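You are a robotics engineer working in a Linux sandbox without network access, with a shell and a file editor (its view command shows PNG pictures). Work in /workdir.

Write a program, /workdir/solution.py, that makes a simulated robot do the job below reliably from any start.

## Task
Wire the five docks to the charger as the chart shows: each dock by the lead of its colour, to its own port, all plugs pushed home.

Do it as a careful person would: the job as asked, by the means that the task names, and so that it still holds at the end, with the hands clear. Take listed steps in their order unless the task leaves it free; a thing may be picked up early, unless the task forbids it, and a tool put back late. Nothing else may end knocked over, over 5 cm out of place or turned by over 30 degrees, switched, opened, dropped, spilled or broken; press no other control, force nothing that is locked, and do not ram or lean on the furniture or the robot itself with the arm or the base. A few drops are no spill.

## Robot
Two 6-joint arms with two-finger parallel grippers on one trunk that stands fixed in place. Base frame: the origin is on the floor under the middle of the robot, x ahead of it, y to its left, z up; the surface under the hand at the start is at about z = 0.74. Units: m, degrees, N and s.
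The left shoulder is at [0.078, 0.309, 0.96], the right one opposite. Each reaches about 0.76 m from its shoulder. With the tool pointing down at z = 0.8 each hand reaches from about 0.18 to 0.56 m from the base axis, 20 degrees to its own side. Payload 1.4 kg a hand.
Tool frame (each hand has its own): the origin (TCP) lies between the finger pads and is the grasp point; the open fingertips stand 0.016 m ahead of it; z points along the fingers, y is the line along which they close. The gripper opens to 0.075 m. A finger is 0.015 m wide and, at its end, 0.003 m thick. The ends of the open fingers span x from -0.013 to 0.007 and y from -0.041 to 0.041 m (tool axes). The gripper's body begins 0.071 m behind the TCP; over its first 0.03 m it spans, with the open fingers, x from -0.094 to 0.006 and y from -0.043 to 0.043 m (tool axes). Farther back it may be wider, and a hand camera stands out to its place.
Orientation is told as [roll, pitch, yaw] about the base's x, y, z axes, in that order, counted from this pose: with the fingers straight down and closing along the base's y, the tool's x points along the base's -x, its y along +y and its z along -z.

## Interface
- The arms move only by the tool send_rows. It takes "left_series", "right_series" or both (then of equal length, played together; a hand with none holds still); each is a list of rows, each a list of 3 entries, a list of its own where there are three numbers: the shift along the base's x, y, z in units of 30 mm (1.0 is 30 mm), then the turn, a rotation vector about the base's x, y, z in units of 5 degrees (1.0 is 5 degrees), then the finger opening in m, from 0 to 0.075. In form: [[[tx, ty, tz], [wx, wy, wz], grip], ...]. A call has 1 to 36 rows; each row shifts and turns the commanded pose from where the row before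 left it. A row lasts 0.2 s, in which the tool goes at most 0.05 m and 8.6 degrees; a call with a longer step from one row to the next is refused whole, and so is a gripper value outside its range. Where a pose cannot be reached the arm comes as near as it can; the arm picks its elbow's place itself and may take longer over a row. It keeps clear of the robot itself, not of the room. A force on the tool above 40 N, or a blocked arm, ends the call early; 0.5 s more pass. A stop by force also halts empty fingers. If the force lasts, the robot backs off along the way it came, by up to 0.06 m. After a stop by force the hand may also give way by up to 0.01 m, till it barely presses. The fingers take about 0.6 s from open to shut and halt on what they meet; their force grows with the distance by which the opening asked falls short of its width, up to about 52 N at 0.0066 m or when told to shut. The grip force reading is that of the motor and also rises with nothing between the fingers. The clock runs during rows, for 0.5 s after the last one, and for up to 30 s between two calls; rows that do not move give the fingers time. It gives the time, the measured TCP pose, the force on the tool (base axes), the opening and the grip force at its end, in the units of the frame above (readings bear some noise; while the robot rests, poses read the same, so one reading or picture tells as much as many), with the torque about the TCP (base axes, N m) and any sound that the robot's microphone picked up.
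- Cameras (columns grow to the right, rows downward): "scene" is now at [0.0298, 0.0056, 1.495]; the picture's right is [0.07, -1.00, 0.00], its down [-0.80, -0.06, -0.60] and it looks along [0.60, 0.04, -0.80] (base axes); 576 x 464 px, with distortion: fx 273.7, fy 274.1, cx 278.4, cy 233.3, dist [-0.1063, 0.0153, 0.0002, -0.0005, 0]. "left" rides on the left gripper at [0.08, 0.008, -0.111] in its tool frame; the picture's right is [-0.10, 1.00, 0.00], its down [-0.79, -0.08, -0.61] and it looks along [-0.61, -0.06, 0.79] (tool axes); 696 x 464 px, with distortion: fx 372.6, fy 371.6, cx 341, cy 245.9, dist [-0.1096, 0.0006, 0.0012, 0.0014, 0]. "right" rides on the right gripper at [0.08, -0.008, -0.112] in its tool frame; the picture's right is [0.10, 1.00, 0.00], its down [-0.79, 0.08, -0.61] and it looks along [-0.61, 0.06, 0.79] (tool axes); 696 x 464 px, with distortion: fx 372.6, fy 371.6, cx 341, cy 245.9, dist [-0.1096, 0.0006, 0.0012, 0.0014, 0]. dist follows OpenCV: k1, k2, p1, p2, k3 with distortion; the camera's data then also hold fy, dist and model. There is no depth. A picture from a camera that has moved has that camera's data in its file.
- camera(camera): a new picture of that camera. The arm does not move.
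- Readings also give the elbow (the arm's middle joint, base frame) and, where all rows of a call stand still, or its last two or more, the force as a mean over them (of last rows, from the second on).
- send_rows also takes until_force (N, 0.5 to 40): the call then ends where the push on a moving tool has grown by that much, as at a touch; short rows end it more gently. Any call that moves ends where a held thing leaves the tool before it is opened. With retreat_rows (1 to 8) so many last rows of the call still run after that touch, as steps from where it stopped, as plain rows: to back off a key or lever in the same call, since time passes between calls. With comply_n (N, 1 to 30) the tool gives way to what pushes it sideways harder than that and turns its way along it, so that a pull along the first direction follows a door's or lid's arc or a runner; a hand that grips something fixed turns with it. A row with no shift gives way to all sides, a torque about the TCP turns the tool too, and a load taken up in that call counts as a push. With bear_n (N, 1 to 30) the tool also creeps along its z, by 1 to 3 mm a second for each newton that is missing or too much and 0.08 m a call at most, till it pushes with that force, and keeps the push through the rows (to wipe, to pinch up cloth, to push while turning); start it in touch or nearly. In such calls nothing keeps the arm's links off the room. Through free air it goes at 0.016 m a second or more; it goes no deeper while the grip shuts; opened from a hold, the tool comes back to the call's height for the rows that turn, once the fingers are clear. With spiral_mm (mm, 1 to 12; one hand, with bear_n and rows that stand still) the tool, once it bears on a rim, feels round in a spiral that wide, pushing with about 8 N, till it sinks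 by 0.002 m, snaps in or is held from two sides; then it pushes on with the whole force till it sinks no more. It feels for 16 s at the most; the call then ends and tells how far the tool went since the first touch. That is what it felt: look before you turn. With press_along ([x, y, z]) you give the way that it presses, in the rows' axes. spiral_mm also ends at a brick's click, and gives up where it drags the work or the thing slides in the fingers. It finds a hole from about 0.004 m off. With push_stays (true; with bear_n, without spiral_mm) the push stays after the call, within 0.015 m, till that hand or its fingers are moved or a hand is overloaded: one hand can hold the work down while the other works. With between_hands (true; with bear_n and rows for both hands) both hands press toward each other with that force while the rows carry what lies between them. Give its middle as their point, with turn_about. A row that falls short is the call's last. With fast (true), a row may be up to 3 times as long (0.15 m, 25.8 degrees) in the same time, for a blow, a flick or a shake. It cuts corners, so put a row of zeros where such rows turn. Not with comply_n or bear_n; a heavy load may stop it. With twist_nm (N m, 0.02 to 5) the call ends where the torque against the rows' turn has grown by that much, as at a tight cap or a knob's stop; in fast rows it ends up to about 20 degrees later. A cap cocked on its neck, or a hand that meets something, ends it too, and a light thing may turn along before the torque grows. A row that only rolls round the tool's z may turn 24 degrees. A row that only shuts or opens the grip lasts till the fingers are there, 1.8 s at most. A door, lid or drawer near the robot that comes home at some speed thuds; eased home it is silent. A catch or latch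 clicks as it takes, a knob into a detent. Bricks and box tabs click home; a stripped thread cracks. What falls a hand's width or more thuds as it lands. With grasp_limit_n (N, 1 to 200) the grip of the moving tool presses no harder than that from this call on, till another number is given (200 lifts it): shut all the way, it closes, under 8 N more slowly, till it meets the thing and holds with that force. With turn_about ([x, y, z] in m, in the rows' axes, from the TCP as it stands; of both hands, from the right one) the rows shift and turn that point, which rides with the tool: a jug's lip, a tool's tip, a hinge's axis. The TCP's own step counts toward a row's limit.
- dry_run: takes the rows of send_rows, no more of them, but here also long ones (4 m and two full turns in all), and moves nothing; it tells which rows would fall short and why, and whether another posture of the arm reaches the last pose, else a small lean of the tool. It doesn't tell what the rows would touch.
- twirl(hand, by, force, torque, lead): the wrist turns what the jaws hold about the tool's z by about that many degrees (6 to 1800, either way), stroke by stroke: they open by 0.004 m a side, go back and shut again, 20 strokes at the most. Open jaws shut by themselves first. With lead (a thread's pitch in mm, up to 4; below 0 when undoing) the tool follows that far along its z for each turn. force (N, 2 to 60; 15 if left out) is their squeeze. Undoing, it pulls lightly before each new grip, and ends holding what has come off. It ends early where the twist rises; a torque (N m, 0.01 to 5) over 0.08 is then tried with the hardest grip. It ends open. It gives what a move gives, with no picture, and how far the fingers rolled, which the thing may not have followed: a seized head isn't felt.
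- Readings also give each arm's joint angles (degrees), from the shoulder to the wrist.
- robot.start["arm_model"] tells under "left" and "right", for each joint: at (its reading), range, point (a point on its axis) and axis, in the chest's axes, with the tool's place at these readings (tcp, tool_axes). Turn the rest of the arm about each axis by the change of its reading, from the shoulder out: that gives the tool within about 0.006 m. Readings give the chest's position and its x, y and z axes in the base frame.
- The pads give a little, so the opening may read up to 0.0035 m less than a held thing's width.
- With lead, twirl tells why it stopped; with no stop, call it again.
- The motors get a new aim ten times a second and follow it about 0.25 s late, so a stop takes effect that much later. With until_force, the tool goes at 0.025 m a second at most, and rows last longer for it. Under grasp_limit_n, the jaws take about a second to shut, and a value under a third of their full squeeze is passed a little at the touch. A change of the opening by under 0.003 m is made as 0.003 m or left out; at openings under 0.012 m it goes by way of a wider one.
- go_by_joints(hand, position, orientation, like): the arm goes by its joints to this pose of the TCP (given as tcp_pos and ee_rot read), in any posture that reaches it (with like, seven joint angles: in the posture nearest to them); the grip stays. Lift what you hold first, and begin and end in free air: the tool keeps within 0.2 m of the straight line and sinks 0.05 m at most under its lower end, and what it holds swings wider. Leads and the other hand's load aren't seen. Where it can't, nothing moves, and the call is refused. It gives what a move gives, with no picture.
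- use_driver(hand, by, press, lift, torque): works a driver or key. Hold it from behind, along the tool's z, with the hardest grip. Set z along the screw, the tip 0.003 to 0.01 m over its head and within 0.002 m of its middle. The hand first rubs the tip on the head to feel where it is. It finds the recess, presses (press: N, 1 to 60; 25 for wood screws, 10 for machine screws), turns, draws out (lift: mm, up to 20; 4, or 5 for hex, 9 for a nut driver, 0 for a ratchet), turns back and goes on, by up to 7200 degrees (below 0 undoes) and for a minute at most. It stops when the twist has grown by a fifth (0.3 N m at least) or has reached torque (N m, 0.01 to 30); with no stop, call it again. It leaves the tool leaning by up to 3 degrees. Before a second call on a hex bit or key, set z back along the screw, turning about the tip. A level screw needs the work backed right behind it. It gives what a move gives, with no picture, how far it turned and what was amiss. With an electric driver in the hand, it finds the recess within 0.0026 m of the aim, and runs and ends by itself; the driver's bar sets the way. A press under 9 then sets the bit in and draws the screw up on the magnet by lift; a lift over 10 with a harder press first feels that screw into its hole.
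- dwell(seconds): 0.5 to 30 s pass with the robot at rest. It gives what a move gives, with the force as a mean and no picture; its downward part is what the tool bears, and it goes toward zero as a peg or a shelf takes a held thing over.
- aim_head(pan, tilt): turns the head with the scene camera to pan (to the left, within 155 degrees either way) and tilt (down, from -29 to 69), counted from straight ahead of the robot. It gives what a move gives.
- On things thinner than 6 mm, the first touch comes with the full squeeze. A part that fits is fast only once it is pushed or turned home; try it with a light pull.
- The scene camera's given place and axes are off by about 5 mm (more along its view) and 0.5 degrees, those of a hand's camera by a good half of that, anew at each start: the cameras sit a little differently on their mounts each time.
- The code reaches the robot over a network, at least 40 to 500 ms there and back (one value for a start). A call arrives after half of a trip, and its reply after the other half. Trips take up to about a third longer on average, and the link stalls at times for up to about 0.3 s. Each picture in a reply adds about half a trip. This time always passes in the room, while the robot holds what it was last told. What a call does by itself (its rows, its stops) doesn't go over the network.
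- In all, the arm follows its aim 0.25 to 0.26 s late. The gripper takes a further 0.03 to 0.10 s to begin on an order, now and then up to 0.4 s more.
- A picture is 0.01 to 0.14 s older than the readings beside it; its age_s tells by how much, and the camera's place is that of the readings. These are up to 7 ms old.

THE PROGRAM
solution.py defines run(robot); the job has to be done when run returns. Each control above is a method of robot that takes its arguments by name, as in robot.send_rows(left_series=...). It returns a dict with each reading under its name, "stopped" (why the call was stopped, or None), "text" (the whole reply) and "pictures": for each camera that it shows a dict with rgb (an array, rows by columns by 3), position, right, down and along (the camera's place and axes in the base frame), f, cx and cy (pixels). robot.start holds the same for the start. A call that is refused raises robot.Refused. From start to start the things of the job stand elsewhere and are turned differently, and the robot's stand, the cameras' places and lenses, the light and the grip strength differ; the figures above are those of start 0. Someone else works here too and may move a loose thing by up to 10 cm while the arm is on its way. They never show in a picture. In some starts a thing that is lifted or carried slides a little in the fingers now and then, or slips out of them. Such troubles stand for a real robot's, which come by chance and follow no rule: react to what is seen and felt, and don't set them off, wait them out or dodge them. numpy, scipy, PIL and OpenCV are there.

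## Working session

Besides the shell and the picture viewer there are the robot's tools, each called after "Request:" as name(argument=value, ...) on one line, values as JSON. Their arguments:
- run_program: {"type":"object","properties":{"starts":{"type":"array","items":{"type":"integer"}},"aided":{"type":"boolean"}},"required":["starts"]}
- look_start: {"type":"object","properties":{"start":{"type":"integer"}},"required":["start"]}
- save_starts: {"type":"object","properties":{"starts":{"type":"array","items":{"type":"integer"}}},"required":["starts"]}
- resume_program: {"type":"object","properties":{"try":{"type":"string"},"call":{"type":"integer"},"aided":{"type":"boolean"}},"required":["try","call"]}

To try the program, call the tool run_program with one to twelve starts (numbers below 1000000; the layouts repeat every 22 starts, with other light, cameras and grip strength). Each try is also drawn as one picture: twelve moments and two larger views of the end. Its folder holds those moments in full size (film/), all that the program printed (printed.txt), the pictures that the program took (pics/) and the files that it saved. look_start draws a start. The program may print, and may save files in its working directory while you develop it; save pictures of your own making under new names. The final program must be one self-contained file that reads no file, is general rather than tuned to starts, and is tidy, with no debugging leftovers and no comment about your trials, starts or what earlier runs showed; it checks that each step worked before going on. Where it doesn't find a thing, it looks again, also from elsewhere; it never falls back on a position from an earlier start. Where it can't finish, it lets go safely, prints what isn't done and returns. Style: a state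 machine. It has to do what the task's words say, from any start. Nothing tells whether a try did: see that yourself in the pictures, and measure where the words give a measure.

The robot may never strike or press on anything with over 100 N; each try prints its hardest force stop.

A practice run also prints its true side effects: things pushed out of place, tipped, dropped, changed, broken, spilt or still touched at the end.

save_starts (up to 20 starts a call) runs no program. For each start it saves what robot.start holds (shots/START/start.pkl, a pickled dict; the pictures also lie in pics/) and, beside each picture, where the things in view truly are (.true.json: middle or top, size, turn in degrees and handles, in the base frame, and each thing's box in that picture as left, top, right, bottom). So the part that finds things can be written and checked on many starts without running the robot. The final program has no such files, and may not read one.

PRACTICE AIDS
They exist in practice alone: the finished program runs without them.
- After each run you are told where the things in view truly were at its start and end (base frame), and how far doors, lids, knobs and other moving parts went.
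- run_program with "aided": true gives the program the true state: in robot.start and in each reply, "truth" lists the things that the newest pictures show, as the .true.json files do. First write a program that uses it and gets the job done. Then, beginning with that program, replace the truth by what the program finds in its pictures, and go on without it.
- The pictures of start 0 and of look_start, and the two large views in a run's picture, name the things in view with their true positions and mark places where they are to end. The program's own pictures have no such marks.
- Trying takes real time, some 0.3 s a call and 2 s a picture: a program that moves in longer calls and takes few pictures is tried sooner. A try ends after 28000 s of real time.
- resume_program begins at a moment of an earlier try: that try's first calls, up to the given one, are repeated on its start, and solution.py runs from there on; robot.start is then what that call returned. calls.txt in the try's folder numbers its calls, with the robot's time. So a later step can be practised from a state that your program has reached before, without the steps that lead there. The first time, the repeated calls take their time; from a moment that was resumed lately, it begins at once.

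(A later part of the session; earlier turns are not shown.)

```bash
cd /workdir && sed -n 400,790p src/p7_job.py
```

```text
    def feel(self, view, grip, plug):
        """Tells from the fingers' opening how they hold a plug, and notes how it lay."""
        end, arm = self.end, grip.arm
        felt = next((name for name, width in FELT.items() if abs(arm.width - width) < 0.001), None)
        may_be_rolled = not grip.steep or plug.width > WIDTH[end.kind] + 0.001
        off = abs(wrap(2 * (ROLLS - grip.roll * (-1) ** grip.flipped))) / 2
        if felt == end.other.kind == end.plug.kind and not end.other.seated:
            end.swap(plug)
            return felt
        if felt == "on its side" and not end.socket.round:
            rolls = ROLLS[off > 50 * DEG]
        elif may_be_rolled and 0.0012 < arm.width - FELT[end.kind] < 0.0045:
            felt, rolls = "on an edge", ROLLS[abs(off - 42 * DEG) < 20 * DEG]
        else:
            end.roll = 0.0 if grip.steep else end.roll
            return felt
        guess = Plug(end.plug.centre, plug.yaw, WIDTH[end.kind])
        end.roll = best_roll(view, self.eyes[arm].cover(view, end.lead), guess, rolls)
        return felt

    def take(self, grip, guess):
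        end, arm = self.end, grip.arm
        self.park(but=arm)
        arm.grip = WIDTH[end.kind] + SPREAD
        if grip.roll and not grip.steep:
            guess = Plug(guess.centre, guess.yaw, WIDTH[end.kind]).rolled(grip.roll)
            arm.grip -= SPREAD / 4
        tcp, axes = grip.pose(guess.centre, guess.yaw)
        self.go(arm, (tcp + EZ * HOVER, axes))
        arm.move((tcp + EZ * 0.025, axes), step=0.015)
        view = arm.look()
        plug = self.last_look(view, grip, guess)
        tilt = plug.tilt if grip.room(plug.centre, plug.yaw, self.fixed(), arm.grip, plug.tilt) > 0.002 else 0
        if plug.tilt < tilt - 9 * DEG:
            raise Setback(f"{end.name} lies nose down")
        tcp, axes = grip.pose(plug.centre, plug.yaw, tilt)
        if tilt:
            arm.move((tcp + EZ * 0.025, axes), step=0.015)
        if grip.steep and end.fumbles % 3 == 1:
            end.fumbles += 1                    # where a steep grip fails, only the cord can be taken
        self.descend(arm, tcp, axes)
        felt = self.feel(view, grip, plug)
        rolled, end.on_side = felt in ("on an edge", "on its side"), felt == "on its side"
        if felt != end.kind and not (end.on_side and end.socket.round) and not (rolled and self.stage):
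            end.fumbles -= rolled and not (grip.roll or self.around.flanked)
            raise Setback(f"the fingers closed to {arm.width} m on {end.name}")
        end.plug, plug.width, plug.thick = plug, end.home.width, end.home.thick
        self.grip, self.hold, self.taken, self.rounds = grip, Hold(plug, arm.pose), (arm, tcp, axes), 0

    def lift(self, height=0.04):
        """Lifts what was taken; other plugs that lay under its cord may then come free."""
        arm, _, axes = self.taken
        arm.move((arm.pose[0] + EZ * height, axes), step=0.015, free=False)
        for end in self.ends:
            end.waiting = False

    def grasp(self):
        self.take(self.grip, self.end.plug)
        self.end.snapped = False
        self.lift()
        return self.set_aside if self.stage else self.carry

    def put_down(self, arm, tcp, axes, away=EZ, low=False):
        self.go(arm, (tcp + EZ * (SKIM if low else 0.04), axes), TABLE if low else CRUISE)
        arm.move((tcp + EZ * 0.001, axes), step=0.012, free=False)
        self.taken = None
        arm.set_grip(arm.width + 0.016 * away[2])
        arm.move((tcp + away * HOVER, axes), step=0.02)

    def set_aside(self):
        """Puts the plug down at its stage; one that lay on its side is tipped over there."""
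        end, arm, stage = self.end, self.grip.arm, self.stage
        way = self.grip.pose(stage.centre, stage.yaw)
        if self.tip_sense and end.needs_tipping:
            way, end.roll, end.tips = self.grip.tipping(stage, self.tip_sense, self.fixed()), 0.0, end.tips + 1
        self.put_down(arm, *way)
        end.plug, end.fumbles = stage, 0
        end.tows += self.towing
        end.stages += [stage.centre] * (not self.towing)
        return self.choose if self.towing or end.tries >= MOST_TRIES else self.locate

    def dangles(self):
        """Whether the plug at hand hangs down past the table's edge."""
        return self.end.plug and not self.end.seen and self.table.margin(self.end.place) < BRINK

    def tug_cost(self, piece):
        """For each stage and heading, how badly it suits a piece of the cord at hand."""
        end, other, table = self.end, self.end.other, self.table
        to_plug = end.place - STAGES
        slack = max(length(piece.centre - other.place), 0.25 * end.seen) if other.seated else np.inf
        cost = (length(STAGES - piece.centre) + 3 * (0.1 - gap(STAGES[..., None, :], 0, self.fixed())).clip(0)
                + 20 * (length(STAGES - other.place) - slack).clip(0))[..., None]
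        cost = cost + table.hazard(STAGES, HEADINGS, end.lead) / 2
        if self.dangles():
            plugs = STAGES[..., None, :] + 0.22 * turn(2, HEADINGS)[..., 0]
            return cost + 10 * ((0.13 - table.margin(STAGES)[..., None]).clip(0) + (0.1 - table.margin(plugs)).clip(0)
                                + (0.04 - gap(plugs[..., None, :], 0, self.fixed())).clip(0))
        return (cost + 5 * (length(end.place - piece.centre) + 0.08 - length(to_plug)).clip(0)[..., None]
                + 0.1 * abs(wrap(HEADINGS - bearing(to_plug)[..., None])))

    def plan_tug(self, view):
        """The piece of cord to pinch, the grip for it and where to draw it."""
        end = self.end

        def badness(found):
            point, free = found[0].centre, found[1]
            return (abs(length(point - end.place) - (0.02 if self.dangles() else 0.07)) + 15 * max(0.018 - free, 0)
                    + 10 * max(0.12 - length(point - end.other.place), 0)
                    + sum(0.2 * (length(point - tried) < 0.02) for tried in end.tugs))

        for piece, _ in sorted(cord_pieces(view, self.eyes[view.arm].masks(view), end.lead, end.place), key=badness):
            if self.table.margin(piece.centre) < 0.015:
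                continue
            if piece.axes[:, 0] @ (end.place - piece.centre) < 0:
                piece.yaw = wrap(piece.yaw + np.pi)
            grips = [grip for grip in self.planner.open_grips(piece, self.fixed()) if grip.steep]
            choice = self.planner.cheapest(grips, piece, end.other.place, self.tug_cost(piece), self.fixed())
            if choice:
                return piece, *choice
        return None

    def haul(self, arm, tcp, axes):
        """Lifts a dangling cord above a pose, as high as its other end allows, to bring its plug in."""
        other = self.end.other
        slack = length(arm.pose[0] - other.place) if other.seated else np.inf
        for high in tcp + np.outer(np.arange(0.26, 0.05, -0.02), EZ):
            if length(high - other.place) < slack and self.go(arm, (high, axes), TABLE, needed=False):
                break

    def tug(self):
        """Draws a plug that cannot be seen or taken into the open, by its cord."""
        end = self.end
        end.tug_failed = True
        if end.plug is None:
            raise Setback(f"neither {end.name} nor its cord shows")
        near = end.place - end.plug.axes[:, 0] * 0.04
        views = self.views_of(near, self.nearest_first(near), LOOK_POSES[6:] + LOOK_POSES[:6], 2)
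        piece, grip, stage = next(filter(None, map(self.plan_tug, views)), [None] * 3)
        if piece is None:
            raise Setback(f"no piece of the cord of {end.name} can be taken")
        end.tugs.append(piece.centre)
        arm = grip.arm
        self.park(but=arm)
        arm.grip = piece.width + SPREAD
        tcp, axes = grip.pose(piece.centre, piece.yaw)
        self.go(arm, (tcp + EZ * HOVER, axes))
        self.descend(arm, tcp, axes)
        if not 0.001 < arm.width < 0.006:
            raise Setback(f"the fingers closed to {arm.width} m on the cord of {end.name}")
        self.taken = arm, tcp, axes
        self.lift(SKIM)
        tcp, axes = grip.pose(stage.centre, stage.yaw)
        if self.dangles():
            self.haul(arm, tcp, axes)
        self.put_down(arm, tcp, axes, low=True)
        end.fumbles, end.tug_failed = 0, False
        return self.choose

    # -- states: plugging in

    def see_hold(self):
        """Looks how the plug sits in the hand; gives the view."""
        arm = self.grip.arm
        view = arm.look()
        if arm.width < 0.008 or self.hold.refit(view, self.eyes[arm], self.end.lead) > 0.35:
            raise Setback(f"{self.end.name} is not in the hand as it should be")
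        return view

    def facing(self, tip):
        """The tool's pose that holds the plug straight with its tip at a point."""
        axes = tool_axes(0, np.clip(self.hold.pitch + NOSE_UP[self.end.kind], *PITCH_RANGE))
        return tip - self.hold.plug((np.zeros(3), axes)).tip, axes

    def back_off(self, arm, tcp, axes, most):
        """How far, up to some most, the hand has room to draw back from a pose."""
        backs = np.arange(most, 0.005, -0.003)
        clear = room(arm, tcp - np.outer(backs[:-1], EX), axes, 0.02, self.fixtures) > 0
        return backs[np.argmax(np.r_[clear, True])]

    def carry(self):
        end, arm = self.end, self.grip.arm
        tcp, axes = self.facing(end.socket.point)
        goal = tcp - EX * self.back_off(arm, tcp, axes, 0.03) + EZ * 0.008
        if end.crossed and end.other.seated:
            high = (goal + end.other.place) / 2 * [1, 1, 0] - EX * 0.11 + EZ * (TABLE + 0.22)
            if room(arm, high, axes, 0.02, self.obstacles(arm)) > 0.02:
                self.go(arm, (high, axes), needed=False)
        self.go(arm, (goal, axes))
        if length(arm.pose[0] - goal) > 0.025:
            raise Setback(f"{end.name} is held back by its cord")
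        self.see_hold()
        return self.align

    def miss(self):
        """How far the plug's tip is from the socket across its face, as the hand's camera sees it."""
        socket, view = self.end.socket, self.see_hold()
        tip = view.on_plane(view.project(self.hold.plug(view.tool).tip), 0, socket.point[0])
        return tip - socket.point - self.socket_shift(view, socket) - EZ * AIM_HEIGHTS[self.rounds]

    def align(self):
        """Taps the socket's face with the plug's tip till it lands in the socket's mouth."""
        arm, point = self.grip.arm, self.end.socket.point
        if not self.rounds:
            self.aim = self.facing(point)
        (tcp, axes), before = self.aim, 0
        back = self.back_off(arm, tcp, axes, 0.02)
        # Straight ahead of the shoulder the base joint hardly turns on the way in, and would
        # stick anywhere within its friction: a swerve brings it there always from one side.
        base = arm.joints_for(tcp, axes)[0][0]
        swerve = EY * 0.011 * np.sign(base) * (abs(base) < 20 * DEG)
        for tap in range(14):
            arm.move((tcp - EX * back, axes), (tcp - EX * back + swerve, axes), (tcp - EX * back, axes),
                     step=0.007 if swerve.any() else 0.012, free=False)
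            arm.travel(np.linspace(tcp - EX * back * 0.8, tcp + EX * 0.002, 6), np.array([axes] * 6),
                       force=(np.outer([0, 0, 0, 0, 1, 2.5], EX), point), hold=3)
            miss = self.miss()
            if abs(self.hold.pitch - np.clip(self.hold.pitch, *PITCH_RANGE)) > 3 * DEG and tap:
                raise Setback(f"{self.end.name} sits askew in the hand")
            askew = length(spin_between(self.facing(point)[1], axes))
            if abs(miss).max() < 0.001 + 0.00005 * tap and askew < (2 + 0.2 * tap) * DEG:
                self.aim = tcp, axes
                return self.push
            if not tap and not self.rounds:
                short = np.clip(arm.pose[0][0] - tcp[0], -0.005, 0.005)
                miss -= short * (EX + EZ * 0.7 * (short > 0))
            tcp = tcp - miss * np.where(miss * before < 0, 0.6, 1 if abs(miss).max() > 0.003 else 0.7)
            before = miss
            if askew > 1.5 * DEG:
                tcp, axes = self.facing(self.hold.plug((tcp, axes)).tip)
            if length(tcp - self.facing(point)[0]) > 0.025:
                break
        raise Setback(f"{self.end.name} does not come to its socket")

    def stroke(self, force, rocking=0):
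        """Pushes the plug along its socket once; tells if it snapped."""
        arm, point, heard = self.grip.arm, self.end.socket.point, len(self.grip.arm.heard)
        tcp, axes = self.aim
        held = 6 if rocking else 4
        pushes = np.r_[np.linspace(0.25, 1, 8), np.ones(held), 0.7, 0.4, 0.1, 0] * force
        rocks = turn(1, np.r_[np.zeros(7), np.sin(np.arange(1, held + 1) * np.pi / 3), np.zeros(5)] * rocking * DEG)
        arm.follow(point + rocks @ (tcp - point) + EX * 0.006, rocks @ axes, (np.outer(pushes, EX), point), hold=0)
        return any("snap" in sound for sound in arm.heard[heard:])

    def straighten(self):
        """Swings the aim about the socket's mouth, so that the plug in it comes level."""
        (tcp, axes), point = self.aim, self.end.socket.point
        tilt = self.hold.plug(self.see_hold().tool).tilt
        droop = NOSE_UP[self.end.kind] - tilt
        swing = turn(1, -np.clip(droop, -1.5 * DEG, 2.5 * DEG))
        if abs(droop) < 9 * DEG and PITCH_RANGE[0] < np.arccos(-(swing @ axes)[2, 2]) < PITCH_RANGE[1]:
            self.aim = point + swing @ (tcp - point), swing @ axes

    def push(self):
        """Pushes in strokes of growing force till the plug snaps, then once more to its stop.

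        Once its tip is in, the socket bears the plug: it is then never pulled out again.
        """
        arm = self.grip.arm
        mouth = arm.pose[0][0]
        for force, rocking in STROKES:
            if self.stroke(force, rocking):
                self.end.snapped = True
                self.stroke(22)
                return self.release
            if not self.taken or arm.pose[0][0] > mouth + 0.0023:
                self.taken = None
                self.straighten()
            elif abs(self.miss()).max() > 0.002:
                break
        if not self.taken:
            self.end.doubted = True
            return self.release
        self.rounds += 1
        if self.rounds < len(AIM_HEIGHTS):
            return self.align
        raise Setback(f"{self.end.name} does not go into its socket")

    def release(self):
        arm = self.grip.arm
        tcp, axes = arm.pose
        arm.follow(tcp[None], axes[None], hold=2, free=False)
        self.taken, self.end.seated, self.end.plug = None, True, None
        arm.set_grip(arm.width + 0.012)
        arm.move((tcp + [-0.01, 0, 0.045], axes), step=0.02, free=False)
        arm.settle()
        print(f"{self.end.name} is " + ("in, to be looked at" if self.end.doubted else "home"))
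        return self.choose

    # -- states: checks, trouble and the end

    def standing_out(self, view, end):
        """How far a plug stands out from its place in its socket; without end if it is not there."""
        guess = end.home
        try:
            guess.centre += self.socket_shift(view, end.socket)
        except Setback:
            return np.inf
        plug, error = fit_plug(view, self.eyes[view.arm].cover(view, end.lead), guess,
                               [0.003, 0.001, 0, 3 * DEG, 0.0005, 5 * DEG])
        return guess.centre[0] - plug.centre[0] if error < 0.35 else np.inf

    def inspect(self):
        """Looks at each plug that may or may not be home."""
        for end in sorted(self.ends, key=lambda end: end.socket.point[1]):
            if not end.doubted:
                continue
            outs = []
            for view in self.views_of(end.home.centre, self.nearest_first(end.home.centre), LOOK_POSES[5:], 2):
                outs.append(self.standing_out(view, end))
                for near in self.ends:
                    if near is not end and near.doubted and near.seated and length(near.place - end.place) < 0.1:
                        near.doubted = self.standing_out(view, near) > PROUD / 2
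                if outs[0] < PROUD / 2 or len(outs) == 2:
                    break
            out = np.mean([out for out in outs if np.isfinite(out)] or np.inf)
            allowed = 2 * PROUD if end.snapped and end.reseats else PROUD
            end.doubted, end.seated = False, end.seated and out < allowed
            if not end.seated:
                print(f"{end.name} is not home")
                if out < 0.012 and end.reseats < MOST_RESEATS:
                    self.end, end.plug = end, end.home
                    end.plug.centre[0] -= out
                    return self.reseat
        return self.choose

    def reseat(self):
        """Takes a plug that hangs in its socket, sets it straight and pushes it home, to be looked at again.

        One that stays stuck is drawn out and put in afresh.
        """
        end, point = self.end, self.end.socket.point
        end.reseats += 1
        self.stage, self.inspected, end.doubted = None, False, True
        self.take(Grip(self.planner.pushers(end.home)[0], PUSH_PITCH), end.plug)
        (arm, tcp, axes), self.taken = self.taken, None
        swing = turn(2, -end.plug.yaw)
        tcp, axes = point + swing @ (tcp - point), swing @ axes
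        arm.move((tcp, axes), twist=2 * DEG, free=False)
        if end.reseats % 2 or end.snapped:
            self.aim = tcp + EX * (point[0] - end.plug.tip[0]), axes
            return self.push
        arm.move((tcp - EX * self.back_off(arm, tcp, axes, 0.03), axes), step=0.005, free=False)
        self.taken = arm, *self.grip.pose((end.home.centre - EX * 0.05) * [1, 1, 0] + EZ * LYING, 0)
        self.see_hold()
        return self.align

    def let_go(self):
        """Sets down what a hand holds, opens the fingers and lifts the hands off the table."""
        if self.taken and self.taken[0].width > 0.001:
            arm = self.taken[0]
            try:
                tcp, axes = arm.pose
                if length(tcp - self.end.home.centre) < 0.03:
                    arm.move((tcp - EX * self.back_off(arm, tcp, axes, 0.03), axes), step=0.012, free=False)
                if tcp[2] > TABLE + 0.022:
                    arm.settle()
                    self.put_down(*self.taken)
            except self.troubles as trouble:
                print(f"setting down: {trouble}")
        self.taken = None
        for arm in self.arms:
            if arm.grip < 0.005:
                arm.set_grip(arm.width + 0.014)
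            if arm.pose[0][2] < TABLE + HOVER:
                arm.rise(0.045)
            arm.settle()

    def recover(self):
        if self.end and any(length(arm.pose[0] - self.end.home.centre) < 0.03 for arm in self.arms):
            self.end.doubted = True
        self.let_go()
        if self.ends:
            return self.choose
        return self.find_layout if self.looks < 2 * len(HEAD_POSES) else self.finish

    def finish(self):
        try:
            self.let_go()
            self.park()
        except self.troubles as trouble:
            print(f"finish: {trouble}")
        left = [end.name for end in self.ends if not end.seated] if self.ends else ["all the wiring"]
        print("not done: " + ", ".join(left) if left else "all five docks are wired")


def run(robot):
    Wiring(robot).run()
```

```bash
cd /workdir && python3 dev/brief.py 067_start427 2>&1 | head -90; cat dev/hooks.py | head -120
```

```text
 socket err 2.1 [6, 7, 8, 7, 7, 6, 8, 8, 7, 6] chart True [1.09 0.97 0.28]
Rs #63 at [0.32 -0.273] yaw -89 w 11.9 grip right -12 flip stage [0.36 -0.24] -45 low 0.01 0.0121
Rs #75 at [0.361 -0.242] yaw -46 w 12.0 grip right 43 low 0.02 0.0121 align#85 [-0.5 -0.1] push *snap
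Ys #95 at [0.262 -0.272] yaw -89 w 12.4 grip right -12 flip stage [0.36 -0.24] -45 low 0.01 0.0121
Ys #107 at [0.362 -0.242] yaw -45 w 12.2 ttilt -1 grip right 43 low 0.02 0.0121 STOP r12 r 60 N !! SETBACK the right arm stopped: r12 r 60 N recover#116 *thud, thud *thud, thud, thud
Ys #123 notseen near [0.36 -0.24] true [0.112, -0.276, 0.015] notseen near [0.36 -0.24] true [0.112, -0.276, 0.015] search#127 tug#127 !! SETBACK no piece of the cord of Ys can be taken recover#131
Ys #133 notseen near [0.36 -0.24] true [0.112, -0.276, 0.015] notseen near [0.36 -0.24] true [0.112, -0.276, 0.015] search#137 notseen near [0.33 -0.5] true [0.112, -0.276, 0.015] notseen near [0.33 -0.3] true [0.112, -0.276, 0.015] notseen near [0.33 -0.1] true [0.112, -0.276, 0.015] notseen near [0.33 0.1] true [0.112, -0.276, 0.015] notseen near [0.33 0.3] true [0.112, -0.276, 0.015] notseen near [0.33 0.5] true [0.112, -0.276, 0.015] tug#150 !! SETBACK no piece of the cord of Ys can be taken recover#155
Ys #157 notseen near [0.36 -0.24] true [0.112, -0.276, 0.015] notseen near [0.36 -0.24] true [0.112, -0.276, 0.015] search#161 tug#161 !! SETBACK no piece of the cord of Ys can be taken recover#165
Ys #167 notseen near [0.36 -0.24] true [0.112, -0.276, 0.015] notseen near [0.36 -0.24] true [0.112, -0.276, 0.015] search#171 notseen near [0.33 -0.5] true [0.112, -0.276, 0.015] notseen near [0.33 -0.3] true [0.112, -0.276, 0.015] notseen near [0.33 -0.1] true [0.112, -0.276, 0.015] notseen near [0.33 0.1] true [0.112, -0.276, 0.015] notseen near [0.33 0.3] true [0.112, -0.276, 0.015] notseen near [0.33 0.5] true [0.112, -0.276, 0.015] tug#184 !! SETBACK no piece of the cord of Ys can be taken recover#189
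Ys #191 notseen near [0.36 -0.24] true [0.112, -0.276, 0.015] notseen near [0.36 -0.24] true [0.112, -0.276, 0.015] search#195 tug#195 !! SETBACK no piece of the cord of Ys can be taken recover#199
Ys #201 notseen near [0.36 -0.24] true [0.112, -0.276, 0.015] notseen near [0.36 -0.24] true [0.112, -0.276, 0.015] search#205 notseen near [0.33 -0.5] true [0.112, -0.276, 0.015] notseen near [0.33 -0.3] true [0.112, -0.276, 0.015] notseen near [0.33 -0.1] true [0.112, -0.276, 0.015] notseen near [0.33 0.1] true [0.112, -0.276, 0.015] notseen near [0.33 0.3] true [0.111, -0.276, 0.015] notseen near [0.33 0.5] true [0.111, -0.276, 0.015] tug#218 !! SETBACK no piece of the cord of Ys can be taken recover#223
Ys #225 notseen near [0.36 -0.24] true [0.111, -0.276, 0.015] notseen near [0.36 -0.24] true [0.111, -0.276, 0.015] search#229 tug#229 !! SETBACK no piece of the cord of Ys can be taken recover#233
Ys #235 notseen near [0.36 -0.24] true [0.111, -0.276, 0.015] notseen near [0.36 -0.24] true [0.111, -0.276, 0.015] search#239 notseen near [0.33 -0.5] true [0.111, -0.276, 0.015] notseen near [0.33 -0.3] true [0.111, -0.276, 0.015] notseen near [0.33 -0.1] true [0.111, -0.276, 0.015] notseen near [0.33 0.1] true [0.111, -0.276, 0.015] notseen near [0.33 0.3] true [0.111, -0.276, 0.015] notseen near [0.33 0.5] true [0.111, -0.276, 0.015] tug#252 !! SETBACK no piece of the cord of Ys can be taken recover#257
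Ys #259 notseen near [0.36 -0.24] true [0.111, -0.276, 0.015] notseen near [0.36 -0.24] true [0.111, -0.276, 0.015] search#263 tug#263 !! SETBACK no piece of the cord of Ys can be taken recover#267
Ys #269 notseen near [0.36 -0.24] true [0.111, -0.276, 0.015] notseen near [0.36 -0.24] true [0.111, -0.276, 0.015] search#273 notseen near [0.33 -0.5] true [0.111, -0.276, 0.015] notseen near [0.33 -0.3] true [0.111, -0.276, 0.015] notseen near [0.33 -0.1] true [0.111, -0.276, 0.015] notseen near [0.33 0.1] true [0.111, -0.276, 0.015] notseen near [0.33 0.3] true [0.111, -0.276, 0.015] notseen near [0.33 0.5] true [0.111, -0.276, 0.015] tug#286 !! SETBACK no piece of the cord of Ys can be taken recover#291
Ys #293 notseen near [0.36 -0.24] true [0.111, -0.276, 0.015] notseen near [0.36 -0.24] true [0.111, -0.276, 0.015] search#297 tug#297 !! SETBACK no piece of the cord of Ys can be taken recover#301
Ys #303 notseen near [0.36 -0.24] true [0.111, -0.276, 0.015] notseen near [0.36 -0.24] true [0.111, -0.276, 0.015] search#307 notseen near [0.33 -0.5] true [0.111, -0.276, 0.015] notseen near [0.33 -0.3] true [0.111, -0.276, 0.015] notseen near [0.33 -0.1] true [0.111, -0.276, 0.015] notseen near [0.33 0.1] true [0.111, -0.276, 0.015] notseen near [0.33 0.3] true [0.111, -0.276, 0.015] notseen near [0.33 0.5] true [0.111, -0.276, 0.015] tug#320 !! SETBACK no piece of the cord of Ys can be taken recover#325
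Ys #327 notseen near [0.36 -0.24] true [0.111, -0.276, 0.015] notseen near [0.36 -0.24] true [0.111, -0.276, 0.015] search#331 tug#331 !! SETBACK no piece of the cord of Ys can be taken recover#335
Ys #337 notseen near [0.36 -0.24] true [0.111, -0.276, 0.015] notseen near [0.36 -0.24] true [0.111, -0.276, 0.015] search#341 notseen near [0.33 -0.5] true [0.111, -0.276, 0.015] notseen near [0.33 -0.3] true [0.111, -0.276, 0.015] notseen near [0.33 -0.1] true [0.111, -0.276, 0.015] notseen near [0.33 0.1] true [0.111, -0.276, 0.015] notseen near [0.33 0.3] true [0.111, -0.276, 0.015] notseen near [0.33 0.5] true [0.111, -0.276, 0.015] tug#354 !! SETBACK no piece of the cord of Ys can be taken recover#359
Ps #361 at [0.386 -0.271] yaw -89 w 12.2 grip left 48 stage [0.36 -0.24] -45 land [1 -1.3 3.6] fixed low 0.02 0.0121
Ps #375 at [0.36 -0.259] yaw -65 w 12.4 grip right 43 low 0.02 0.0121 align#386 [-0 -0.1] push [-0.2 0.5] STOP r11 r the arm was blocked *snap
Gf #399 notseen near [0.25 0.31] true [0.076, 0.26, 0.006] notseen near [0.25 0.31] true [0.076, 0.26, 0.006] search#403 notseen near [0.33 -0.5] true [0.076, 0.26, 0.006] notseen near [0.33 -0.3] true [0.076, 0.26, 0.006] notseen near [0.33 -0.1] true [0.076, 0.26, 0.006] notseen near [0.33 0.1] true [0.076, 0.26, 0.006] notseen near [0.33 0.3] true [0.076, 0.26, 0.006] notseen near [0.33 0.5] true [0.076, 0.26, 0.006] tug#417 !! SETBACK no piece of the cord of Gf can be taken recover#421
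Gf #423 notseen near [0.25 0.31] true [0.076, 0.26, 0.006] notseen near [0.25 0.31] true [0.076, 0.26, 0.006] search#427 tug#427 !! SETBACK no piece of the cord of Gf can be taken recover#431
Gf #433 notseen near [0.25 0.31] true [0.076, 0.26, 0.006] notseen near [0.25 0.31] true [0.076, 0.26, 0.006] search#437 notseen near [0.33 -0.5] true [0.076, 0.26, 0.006] notseen near [0.33 -0.3] true [0.076, 0.26, 0.006] notseen near [0.33 -0.1] true [0.076, 0.26, 0.006] notseen near [0.33 0.1] true [0.076, 0.26, 0.006] notseen near [0.33 0.3] true [0.076, 0.26, 0.006] notseen near [0.33 0.5] true [0.076, 0.26, 0.006] tug#451 !! SETBACK no piece of the cord of Gf can be taken recover#455
Gf #457 notseen near [0.25 0.31] true [0.076, 0.26, 0.006] notseen near [0.25 0.31] true [0.076, 0.26, 0.006] search#461 tug#461 !! SETBACK no piece of the cord of Gf can be taken recover#465
Gf #467 notseen near [0.25 0.31] true [0.076, 0.26, 0.006] notseen near [0.25 0.31] true [0.076, 0.26, 0.006] search#471 notseen near [0.33 -0.5] true [0.076, 0.26, 0.006] notseen near [0.33 -0.3] true [0.076, 0.26, 0.006] notseen near [0.33 -0.1] true [0.076, 0.26, 0.006] notseen near [0.33 0.1] true [0.076, 0.26, 0.006] notseen near [0.33 0.3] true [0.076, 0.26, 0.006] notseen near [0.33 0.5] true [0.076, 0.26, 0.006] tug#485 !! SETBACK no piece of the cord of Gf can be taken recover#489
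Gf #491 notseen near [0.25 0.31] true [0.076, 0.26, 0.006] notseen near [0.25 0.31] true [0.076, 0.26, 0.006] search#495 tug#495 !! SETBACK no piece of the cord of Gf can be taken recover#499
Gf #501 notseen near [0.25 0.31] true [0.076, 0.26, 0.006] notseen near [0.25 0.31] true [0.076, 0.26, 0.006] search#505 notseen near [0.33 -0.5] true [0.076, 0.26, 0.006] notseen near [0.33 -0.3] true [0.076, 0.26, 0.006] notseen near [0.33 -0.1] true [0.076, 0.26, 0.006] notseen near [0.33 0.1] true [0.076, 0.26, 0.006] notseen near [0.33 0.3] true [0.076, 0.26, 0.006] notseen near [0.33 0.5] true [0.076, 0.26, 0.006] tug#519 !! SETBACK no piece of the cord of Gf can be taken recover#523
Gf #525 notseen near [0.25 0.31] true [0.076, 0.26, 0.006] notseen near [0.25 0.31] true [0.076, 0.26, 0.006] search#529 tug#529 !! SETBACK no piece of the cord of Gf can be taken recover#533
Gf #535 notseen near [0.25 0.31] true [0.076, 0.26, 0.006] notseen near [0.25 0.31] true [0.076, 0.26, 0.006] search#539 notseen near [0.33 -0.5] true [0.076, 0.26, 0.006] notseen near [0.33 -0.3] true [0.076, 0.26, 0.006] notseen near [0.33 -0.1] true [0.076, 0.26, 0.006] notseen near [0.33 0.1] true [0.076, 0.26, 0.006] notseen near [0.33 0.3] true [0.076, 0.26, 0.006] notseen near [0.33 0.5] true [0.076, 0.26, 0.006] tug#553 !! SETBACK no piece of the cord of Gf can be taken recover#557
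Gf #559 notseen near [0.25 0.31] true [0.076, 0.26, 0.006] notseen near [0.25 0.31] true [0.076, 0.26, 0.006] search#563 tug#563 !! SETBACK no piece of the cord of Gf can be taken recover#567
Gf #569 notseen near [0.25 0.31] true [0.076, 0.26, 0.006] notseen near [0.25 0.31] true [0.076, 0.26, 0.006] search#573 notseen near [0.33 -0.5] true [0.076, 0.26, 0.006] notseen near [0.33 -0.3] true [0.076, 0.26, 0.006] notseen near [0.33 -0.1] true [0.076, 0.26, 0.006] notseen near [0.33 0.1] true [0.076, 0.26, 0.006] notseen near [0.33 0.3] true [0.076, 0.26, 0.006] notseen near [0.33 0.5] true [0.076, 0.26, 0.006] tug#587 !! SETBACK no piece of the cord of Gf can be taken recover#591
Gf #593 notseen near [0.25 0.31] true [0.076, 0.26, 0.006] notseen near [0.25 0.31] true [0.076, 0.26, 0.006] search#597 tug#597 !! SETBACK no piece of the cord of Gf can be taken recover#601
Gf #603 notseen near [0.25 0.31] true [0.076, 0.26, 0.006] notseen near [0.25 0.31] true [0.076, 0.26, 0.006] search#607 notseen near [0.33 -0.5] true [0.076, 0.26, 0.006] notseen near [0.33 -0.3] true [0.076, 0.26, 0.006] notseen near [0.33 -0.1] true [0.076, 0.26, 0.006] notseen near [0.33 0.1] true [0.076, 0.26, 0.006] notseen near [0.33 0.3] true [0.076, 0.26, 0.006] notseen near [0.33 0.5] true [0.076, 0.26, 0.006] tug#621 !! SETBACK no piece of the cord of Gf can be taken recover#625
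Gf #627 notseen near [0.25 0.31] true [0.076, 0.26, 0.006] notseen near [0.25 0.31] true [0.076, 0.26, 0.006] search#631 tug#631 !! SETBACK no piece of the cord of Gf can be taken recover#635
Gf #637 notseen near [0.25 0.31] true [0.076, 0.26, 0.006] notseen near [0.25 0.31] true [0.076, 0.26, 0.006] search#641 notseen near [0.33 -0.5] true [0.076, 0.26, 0.006] notseen near [0.33 -0.3] true [0.076, 0.26, 0.006] notseen near [0.33 -0.1] true [0.076, 0.26, 0.006] notseen near [0.33 0.1] true [0.076, 0.26, 0.006] notseen near [0.33 0.3] true [0.076, 0.26, 0.006] notseen near [0.33 0.5] true [0.076, 0.26, 0.006] tug#655 !! SETBACK no piece of the cord of Gf can be taken recover#659
Gf #661 notseen near [0.25 0.31] true [0.076, 0.26, 0.006] notseen near [0.25 0.31] true [0.076, 0.26, 0.006] search#665 tug#665 !! SETBACK no piece of the cord of Gf can be taken recover#669
Bf #671 at [0.291 0.365] yaw 98 w 15.8 grip left 0 stage [0.315 0.6] 60 tow low 0.01 0.0161
Rf #685 at [0.339 0.01] yaw 88 w 16.2 FLANKED grip left 0 flip stage [0.39 -0.03] 60 low 0.01 0.0161
Rf #698 at [0.393 -0.028] yaw 60 w 16.0 ttilt -3 h13 grip right 43 low 0.02 0.0161 align#709 [-0.4 -0.1] push *snap
Pf #719 at [0.381 0.224] yaw 94 w 16.5 grip right 43 low 0.05 0.0161 align#730 [-0.4 0.1] push *snap
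Bs #740 at [0.289 0.125] yaw -85 w 12.3 grip left 43 low 0.02 0.0121 align#750 [-5 -1.9] [0.3 -0.4] push *snap
Bf #763 at [0.313 0.615] yaw 18 w 16.7 grip left 43 low 0.04 0.0161 align#773 [2.3 -2.4] [0.4 1.1] [2.5 -2.1] [-1.8 -0.1] [-0 1] push STOP r12 l the arm was blocked STOP r11 l the arm was blocked *snap
Gs #800 notseen near [0.22 -0.17] true [0.191, 0.603, 0.005] notseen near [0.22 -0.17] true [0.191, 0.603, 0.005] notseen near [0.22 -0.17] true [0.191, 0.603, 0.005] notseen near [0.22 -0.17] true [0.191, 0.603, 0.005] search#809 notseen near [0.33 -0.5] true [0.191, 0.603, 0.005] notseen near [0.33 -0.3] true [0.191, 0.603, 0.005] notseen near [0.33 -0.1] true [0.191, 0.603, 0.005] notseen near [0.33 0.1] true [0.191, 0.603, 0.005] notseen near [0.33 0.3] true [0.191, 0.603, 0.005] notseen near [0.33 0.5] true [0.191, 0.603, 0.005] tug#822 !! SETBACK no piece of the cord of Gs can be taken recover#832
Gs #834 notseen near [0.22 -0.17] true [0.191, 0.603, 0.005] notseen near [0.22 -0.17] true [0.191, 0.603, 0.005] notseen near [0.22 -0.17] true [0.191, 0.603, 0.005] notseen near [0.22 -0.17] true [0.191, 0.603, 0.005] search#843 tug#843 !! SETBACK no piece of the cord of Gs can be taken recover#852
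Gs #854 notseen near [0.22 -0.17] true [0.191, 0.603, 0.005] notseen near [0.22 -0.17] true [0.191, 0.603, 0.005] notseen near [0.22 -0.17] true [0.191, 0.603, 0.005] notseen near [0.22 -0.17] true [0.191, 0.603, 0.005] search#863 notseen near [0.33 -0.5] true [0.191, 0.603, 0.005] notseen near [0.33 -0.3] true [0.191, 0.603, 0.005] notseen near [0.33 -0.1] true [0.191, 0.603, 0.005] notseen near [0.33 0.1] true [0.191, 0.603, 0.005] notseen near [0.33 0.3] true [0.191, 0.603, 0.005] notseen near [0.33 0.5] true [0.191, 0.603, 0.005] tug#876 !! SETBACK no piece of the cord of Gs can be taken recover#886
Gs #888 notseen near [0.22 -0.17] true [0.191, 0.603, 0.005] notseen near [0.22 -0.17] true [0.191, 0.603, 0.005] notseen near [0.22 -0.17] true [0.191, 0.603, 0.005] notseen near [0.22 -0.17] true [0.191, 0.603, 0.005] search#897 tug#897 !! SETBACK no piece of the cord of Gs can be taken recover#906
Gs #908 notseen near [0.22 -0.17] true [0.191, 0.603, 0.005] notseen near [0.22 -0.17] true [0.191, 0.603, 0.005] notseen near [0.22 -0.17] true [0.191, 0.603, 0.005] notseen near [0.22 -0.17] true [0.191, 0.603, 0.005] search#917 notseen near [0.33 -0.5] true [0.191, 0.603, 0.005] notseen near [0.33 -0.3] true [0.191, 0.603, 0.005] notseen near [0.33 -0.1] true [0.191, 0.603, 0.005] notseen near [0.33 0.1] true [0.191, 0.603, 0.005] notseen near [0.33 0.3] true [0.191, 0.603, 0.005] notseen near [0.33 0.5] true [0.191, 0.603, 0.005] tug#930 !! SETBACK no piece of the cord of Gs can be taken recover#940
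Gs #942 notseen near [0.22 -0.17] true [0.191, 0.603, 0.005] notseen near [0.22 -0.17] true [0.191, 0.603, 0.005] notseen near [0.22 -0.17] true [0.191, 0.603, 0.005] notseen near [0.22 -0.17] true [0.191, 0.603, 0.005] search#951 tug#951 !! SETBACK no piece of the cord of Gs can be taken recover#960
Gs #962 notseen near [0.22 -0.17] true [0.191, 0.603, 0.005] notseen near [0.22 -0.17] true [0.191, 0.603, 0.005] notseen near [0.22 -0.17] true [0.191, 0.603, 0.005] notseen near [0.22 -0.17] true [0.191, 0.603, 0.005] search#971 notseen near [0.33 -0.5] true [0.191, 0.603, 0.005] notseen near [0.33 -0.3] true [0.191, 0.603, 0.005] notseen near [0.33 -0.1] true [0.191, 0.603, 0.005] notseen near [0.33 0.1] true [0.191, 0.603, 0.005] notseen near [0.33 0.3] true [0.191, 0.603, 0.005] notseen near [0.33 0.5] true [0.191, 0.603, 0.005] tug#984 !! SETBACK no piece of the cord of Gs can be taken recover#994
Gs #996 notseen near [0.22 -0.17] true [0.191, 0.603, 0.005] notseen near [0.22 -0.17] true [0.191, 0.603, 0.005] notseen near [0.22 -0.17] true [0.191, 0.603, 0.005] notseen near [0.22 -0.17] true [0.191, 0.603, 0.005] search#1005 tug#1005 !! SETBACK no piece of the cord of Gs can be taken recover#1014
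Gs #1016 notseen near [0.22 -0.17] true [0.191, 0.603, 0.005] notseen near [0.22 -0.17] true [0.191, 0.603, 0.005] notseen near [0.22 -0.17] true [0.191, 0.603, 0.005] notseen near [0.22 -0.17] true [0.191, 0.603, 0.005] search#1025 notseen near [0.33 -0.5] true [0.191, 0.603, 0.005] notseen near [0.33 -0.3] true [0.191, 0.603, 0.005] notseen near [0.33 -0.1] true [0.191, 0.603, 0.005] notseen near [0.33 0.1] true [0.191, 0.603, 0.005] notseen near [0.33 0.3] true [0.191, 0.603, 0.005] notseen near [0.33 0.5] true [0.191, 0.603, 0.005] tug#1038 !! SETBACK no piece of the cord of Gs can be taken recover#1048
Gs #1050 notseen near [0.22 -0.17] true [0.191, 0.603, 0.005] notseen near [0.22 -0.17] true [0.191, 0.603, 0.005] notseen near [0.22 -0.17] true [0.191, 0.603, 0.005] notseen near [0.22 -0.17] true [0.191, 0.603, 0.005] search#1059 tug#1059 !! SETBACK no piece of the cord of Gs can be taken recover#1068
Gs #1070 notseen near [0.22 -0.17] true [0.191, 0.603, 0.005] notseen near [0.22 -0.17] true [0.191, 0.603, 0.005] notseen near [0.22 -0.17] true [0.191, 0.603, 0.005] notseen near [0.22 -0.17] true [0.191, 0.603, 0.005] search#1079 notseen near [0.33 -0.5] true [0.191, 0.603, 0.005] notseen near [0.33 -0.3] true [0.191, 0.603, 0.005] notseen near [0.33 -0.1] true [0.191, 0.603, 0.005] notseen near [0.33 0.1] true [0.191, 0.603, 0.005] notseen near [0.33 0.3] true [0.191, 0.603, 0.005] notseen near [0.33 0.5] true [0.191, 0.603, 0.005] tug#1092 !! SETBACK no piece of the cord of Gs can be taken recover#1102
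Gs #1104 notseen near [0.22 -0.17] true [0.191, 0.603, 0.005] notseen near [0.22 -0.17] true [0.191, 0.603, 0.005] notseen near [0.22 -0.17] true [0.191, 0.603, 0.005] notseen near [0.22 -0.17] true [0.191, 0.603, 0.005] search#1113 tug#1113 !! SETBACK no piece of the cord of Gs can be taken recover#1122
Gs #1124 notseen near [0.22 -0.17] true [0.191, 0.603, 0.005] notseen near [0.22 -0.17] true [0.191, 0.603, 0.005] notseen near [0.22 -0.17] true [0.191, 0.603, 0.005] notseen near [0.22 -0.17] true [0.191, 0.603, 0.005] search#1133 notseen near [0.33 -0.5] true [0.191, 0.603, 0.005] notseen near [0.33 -0.3] true [0.191, 0.603, 0.005] notseen near [0.33 -0.1] true [0.191, 0.603, 0.005] notseen near [0.33 0.1] true [0.191, 0.603, 0.005] notseen near [0.33 0.3] true [0.191, 0.603, 0.005] notseen near [0.33 0.5] true [0.191, 0.603, 0.005] tug#1146 !! SETBACK no piece of the cord of Gs can be taken recover#1156
Gs #1158 notseen near [0.22 -0.17] true [0.191, 0.603, 0.005] notseen near [0.22 -0.17] true [0.191, 0.603, 0.005] notseen near [0.22 -0.17] true [0.191, 0.603, 0.005] notseen near [0.22 -0.17] true [0.191, 0.603, 0.005] search#1167 tug#1167 !! SETBACK no piece of the cord of Gs can be taken recover#1176
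Gs #1178 notseen near [0.22 -0.17] true [0.191, 0.603, 0.005] notseen near [0.22 -0.17] true [0.191, 0.603, 0.005] notseen near [0.22 -0.17] true [0.191, 0.603, 0.005] notseen near [0.22 -0.17] true [0.191, 0.603, 0.005] search#1187 notseen near [0.33 -0.5] true [0.191, 0.603, 0.005] notseen near [0.33 -0.3] true [0.191, 0.603, 0.005] notseen near [0.33 -0.1] true [0.191, 0.603, 0.005] notseen near [0.33 0.1] true [0.191, 0.603, 0.005] notseen near [0.33 0.3] true [0.191, 0.603, 0.005] notseen near [0.33 0.5] true [0.191, 0.603, 0.005] tug#1200 !! SETBACK no piece of the cord of Gs can be taken recover#1210
Gs #1212 notseen near [0.22 -0.17] true [0.191, 0.603, 0.005] notseen near [0.22 -0.17] true [0.191, 0.603, 0.005] notseen near [0.22 -0.17] true [0.191, 0.603, 0.005] notseen near [0.22 -0.17] true [0.191, 0.603, 0.005] search#1221 tug#1221 !! SETBACK no piece of the cord of Gs can be taken recover#1230
Yf #1232 notseen near [0.22 0.21] true [0.162, -0.238, 0.008] notseen near [0.22 0.21] true [0.162, -0.238, 0.008] search#1236 notseen near [0.33 -0.5] true [0.162, -0.238, 0.008] notseen near [0.33 -0.3] true [0.162, -0.238, 0.008] notseen near [0.33 -0.1] true [0.162, -0.238, 0.008] notseen near [0.33 0.1] true [0.162, -0.238, 0.008] notseen near [0.33 0.3] true [0.162, -0.238, 0.008] notseen near [0.33 0.5] true [0.162, -0.238, 0.008] tug#1250 !! SETBACK no piece of the cord of Yf can be taken recover#1259
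Yf #1261 notseen near [0.22 0.21] true [0.162, -0.238, 0.008] notseen near [0.22 0.21] true [0.162, -0.238, 0.008] search#1265 tug#1265 !! SETBACK no piece of the cord of Yf can be taken recover#1274
Yf #1276 notseen near [0.22 0.21] true [0.162, -0.238, 0.008] notseen near [0.22 0.21] true [0.162, -0.238, 0.008] search#1280 notseen near [0.33 -0.5] true [0.162, -0.238, 0.008] notseen near [0.33 -0.3] true [0.162, -0.238, 0.008] notseen near [0.33 -0.1] true [0.162, -0.238, 0.008] notseen near [0.33 0.1] true [0.162, -0.238, 0.008] notseen near [0.33 0.3] true [0.162, -0.238, 0.008] notseen near [0.33 0.5] true [0.162, -0.238, 0.008] tug#1294 !! SETBACK no piece of the cord of Yf can be taken recover#1303
Yf #1305 notseen near [0.22 0.21] true [0.162, -0.238, 0.008] notseen near [0.22 0.21] true [0.162, -0.239, 0.008] search#1309 tug#1309 !! SETBACK no piece of the cord of Yf can be taken recover#1318 TIME LIMIT END calls 1318 sim 3009 real 6116 cpu 156 setbacks 51 seated 6 

import time, traceback
LOG=[]
S0=np.c_[np.array([[.485,.38],[.485,.29],[.565,-.25],[.485,-.39],[.485,-.48]]+[[.565,.067-.036*k] for k in range(5)]),[.774]*10]
def nm(end): return end.name.split()[1][0].upper()+end.kind[0]
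def TR(w,end):
    return w.robot.truth.get(f"{end.name.split()[1]} {end.kind} plug")
def cmp(w,end,p):
    t=TR(w,end); s='at %s yaw %.0f w %.1f'%(p.centre.round(3)[:2],p.yaw/DEG,p.width*1e3)
    if not t: return s
    d=(p.centre-np.array(t['centre']))@turn(2,p.yaw)*1e3
    return s+' |err %s yaw %.0f ttilt %d'%(d.round(0),wrap(p.yaw-(t['yaw']+90)*DEG)/DEG,t['tilt']-90)+(' h%.0f'%(np.ptp(t['foot_top_z'])*1e3) if np.ptp(t['foot_top_z'])>0.0125 else '')
def slim(v):
    u=copy.copy(v); u.arm=getattr(getattr(v,'arm',None),'side','head'); u.rgb=cv2.imencode('.png',v.rgb)[1]; return u.__dict__
_fit=fit_plug
def fit_plug(*a,**k):
    p,e=_fit(*a,**k); fit_plug.err=e; fit_plug.plug=p; fit_plug.guess=a[2]; fit_plug.view=a[0]; return p,e
_fs=face_shift
def face_shift(*a):
    r=_fs(*a); face_shift.r=r; return r
_cs=chart_scores
def chart_scores(*a):
    r=_cs(*a)
    m,g=zip(*map(best_match,r)); say('    chart',''.join(str(k) for x in m for k in x)=='012430123410324',np.round(g,2))
    return r
class Dev(Wiring):
    def run(self):
        self.t0=time.time()
        for name in 'find_layout measure_sockets read_chart choose locate search plan grasp set_aside tug carry align push release recover finish inspect reseat'.split():
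            setattr(self,name,self.logged(name,getattr(self,name)))
        try: Wiring.run(self)
        except Exception: say(traceback.format_exc()); raise
        finally:
            keep=dict(log=LOG,friction={a.side:a.friction.__dict__ for a in self.arms},models={a.side:a.model for a in self.arms},start={k:v for k,v in self.robot.start.items()})
            if self.ends:
                keep['eyes']={getattr(k,'side',k):e.__dict__ for k,e in self.eyes.items()}
                keep['sockets']=[dict(point=s.point,face=s.face,in_dock=s.in_dock) for s in self.survey.sockets]
            pickle.dump(keep,open('log.pkl','wb'))
            say('END calls',self.robot.n,'sim %.0f'%self.robot.clock,'real %.0f'%(time.time()-self.t0),'cpu %.0f'%time.process_time(),'setbacks',self.setbacks,'seated',sum(e.seated for e in self.ends))
    def rec(self,what,view,end=None,**k):
        e=end or self.end
        LOG.append(dict(what=what,view=slim(view),n=self.robot.n,**(dict(lead=e.lead,kind=e.kind,truth=TR(self,e),socket=e.socket.point) if e else {}),
                        **{a:(b.__dict__.copy() if isinstance(b,Plug) else b) for a,b in k.items()}))
    def head_view(self,n):
        v=Wiring.head_view(self,n)
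        if self.ends: self.rec('head',self.survey.place_head(v),boxes=self.fixed(),all=dict(self.robot.truth))
        return v
    def logged(self,name,f):
        def g():
            say('--',name,'#%d'%self.robot.n,'t=%.0f'%self.robot.clock,nm(self.end) if self.end else '')
            if self.robot.clock>getattr(self,'LIMIT',3000) and name=='choose': say('TIME LIMIT'); return None
            fit_plug.view=None
            try: r=f()
            except (Setback,self.robot.Refused) as t:
                say('!! SETBACK',t); raise
            except Exception:
                say('!! ERROR',traceback.format_exc()); raise
            finally:
                if name in('grasp','reseat') and fit_plug.view:
                    say('    low %.2f'%fit_plug.err,cmp(self,self.end,fit_plug.plug),'width',self.grip.arm.width)
                    self.rec('low',fit_plug.view,guess=fit_plug.guess,plug=fit_plug.plug)
            e=self.end
            if name=='measure_sockets':
                P=np.array([s.point for s in self.survey.sockets]); c=P[7]-S0[7]; self.S=S0+np.r_[np.round(c[:2]/.05)*.05,0]
                say('socket err %.1f'%(abs(P-self.S).max()*1e3),[len(s.sightings) for s in self.survey.sockets])
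            if name=='locate' and r.__name__=='plan': say('   ',cmp(self,e,e.plug),*[k.upper() for k,v in self.around.__dict__.items() if v])
            if name=='plan' and r.__name__=='grasp':
                g=self.grip; say('    grip',g.arm.side,round(g.pitch/DEG),'flip'*g.flipped,'roll%d'%(g.roll/DEG) if g.roll else '',*(['stage',self.stage.centre[:2],round(self.stage.yaw/DEG)] if self.stage else []),'tow'*int(self.towing),'tip%d'%self.tip_sense if self.stage and self.tip_sense else '')
            return r
        g.__name__=name
        return g
    def spot(self,view,near,reach):
        r=Wiring.spot(self,view,near,reach); self.rec('top',view,near=near,reach=reach,**(dict(plug=self.end.plug) if r else {}))
        if not r: say('    notseen near',near[:2].round(2),'true',(TR(self,self.end) or {}).get('centre'))
        return r
    def see_hold(self):
        g=self.hold.plug(self.grip.arm.pose); fit_plug.view=None
        try: return Wiring.see_hold(self)
        finally:
            if fit_plug.view:
                p=self.hold.plug(fit_plug.view.tool); t=TR(self,self.end)
                self.rec('hold',fit_plug.view,guess=g,plug=p)
                say('    hold #%d %.2f'%(self.robot.n,fit_plug.err),(self.hold.rear*1e3).round(1),'lp %.0f'%(self.hold.pitch/DEG),'tilt %.0f'%(p.tilt/DEG),'true',t and t['tilt']-90)
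    def descend(self,arm,tcp,axes):
        n=self.robot.n
        try: return Wiring.descend(self,arm,tcp,axes)
        finally: say('    land',((arm.pose[0]-tcp)*1e3).round(1),'fixed'*(self.robot.n-n>2))
    def feel(self,*a):
        v,g,p,er=fit_plug.view,fit_plug.guess,fit_plug.plug,fit_plug.err
        r=Wiring.feel(self,*a); fit_plug.view,fit_plug.guess,fit_plug.plug,fit_plug.err=v,g,p,er
        if r and r.startswith('on'): say('    ROLL',r,round(self.end.roll/DEG))
        return r
    def last_look(self,view,grip,guess):
        p=None
        try:
            p=Wiring.last_look(self,view,grip,guess); return p
        finally:
            if p: fit_plug.plug=p
            if p and p.tilt: say('    NOSEDOWN %.0f'%(p.tilt/DEG))
    def plan_tug(self,view):
        r=Wiring.plan_tug(self,view); self.rec('top',view,near=self.end.place,reach=0.16)
        if r: say('    piece',r[0].centre[:2].round(3),r[1].arm.side,round(r[1].pitch/DEG),'to',r[2].centre[:2])
        return r
    def standing_out(self,view,end):
        r=Wiring.standing_out(self,view,end); self.rec('home',view,end,guess=fit_plug.guess,plug=fit_plug.plug)
        say('   ',nm(end),'%.2f %.1f'%(fit_plug.err,r*1e3),'' if r<PROUD else 'OUT'); return r
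    def miss(self):
        m=Wiring.miss(self); t=TR(self,self.end); true=None
        if t:
            tip=np.array(t['centre'])+0.023*np.array([1,np.sin((t['yaw']+90)*DEG),np.sin((t['tilt']-90)*DEG)])
            true=((tip-self.S[length(self.S-self.end.socket.point).argmin()])*1e3).round(1)
        say('      miss',(m[1:]*1e3).round(1),'true',true,'shift',(face_shift.r[0][1:]*1e3).round(1),'score %.2f'%face_shift.r[1]); return m
def run(robot):
    Dev(Rec(robot)).run()
```

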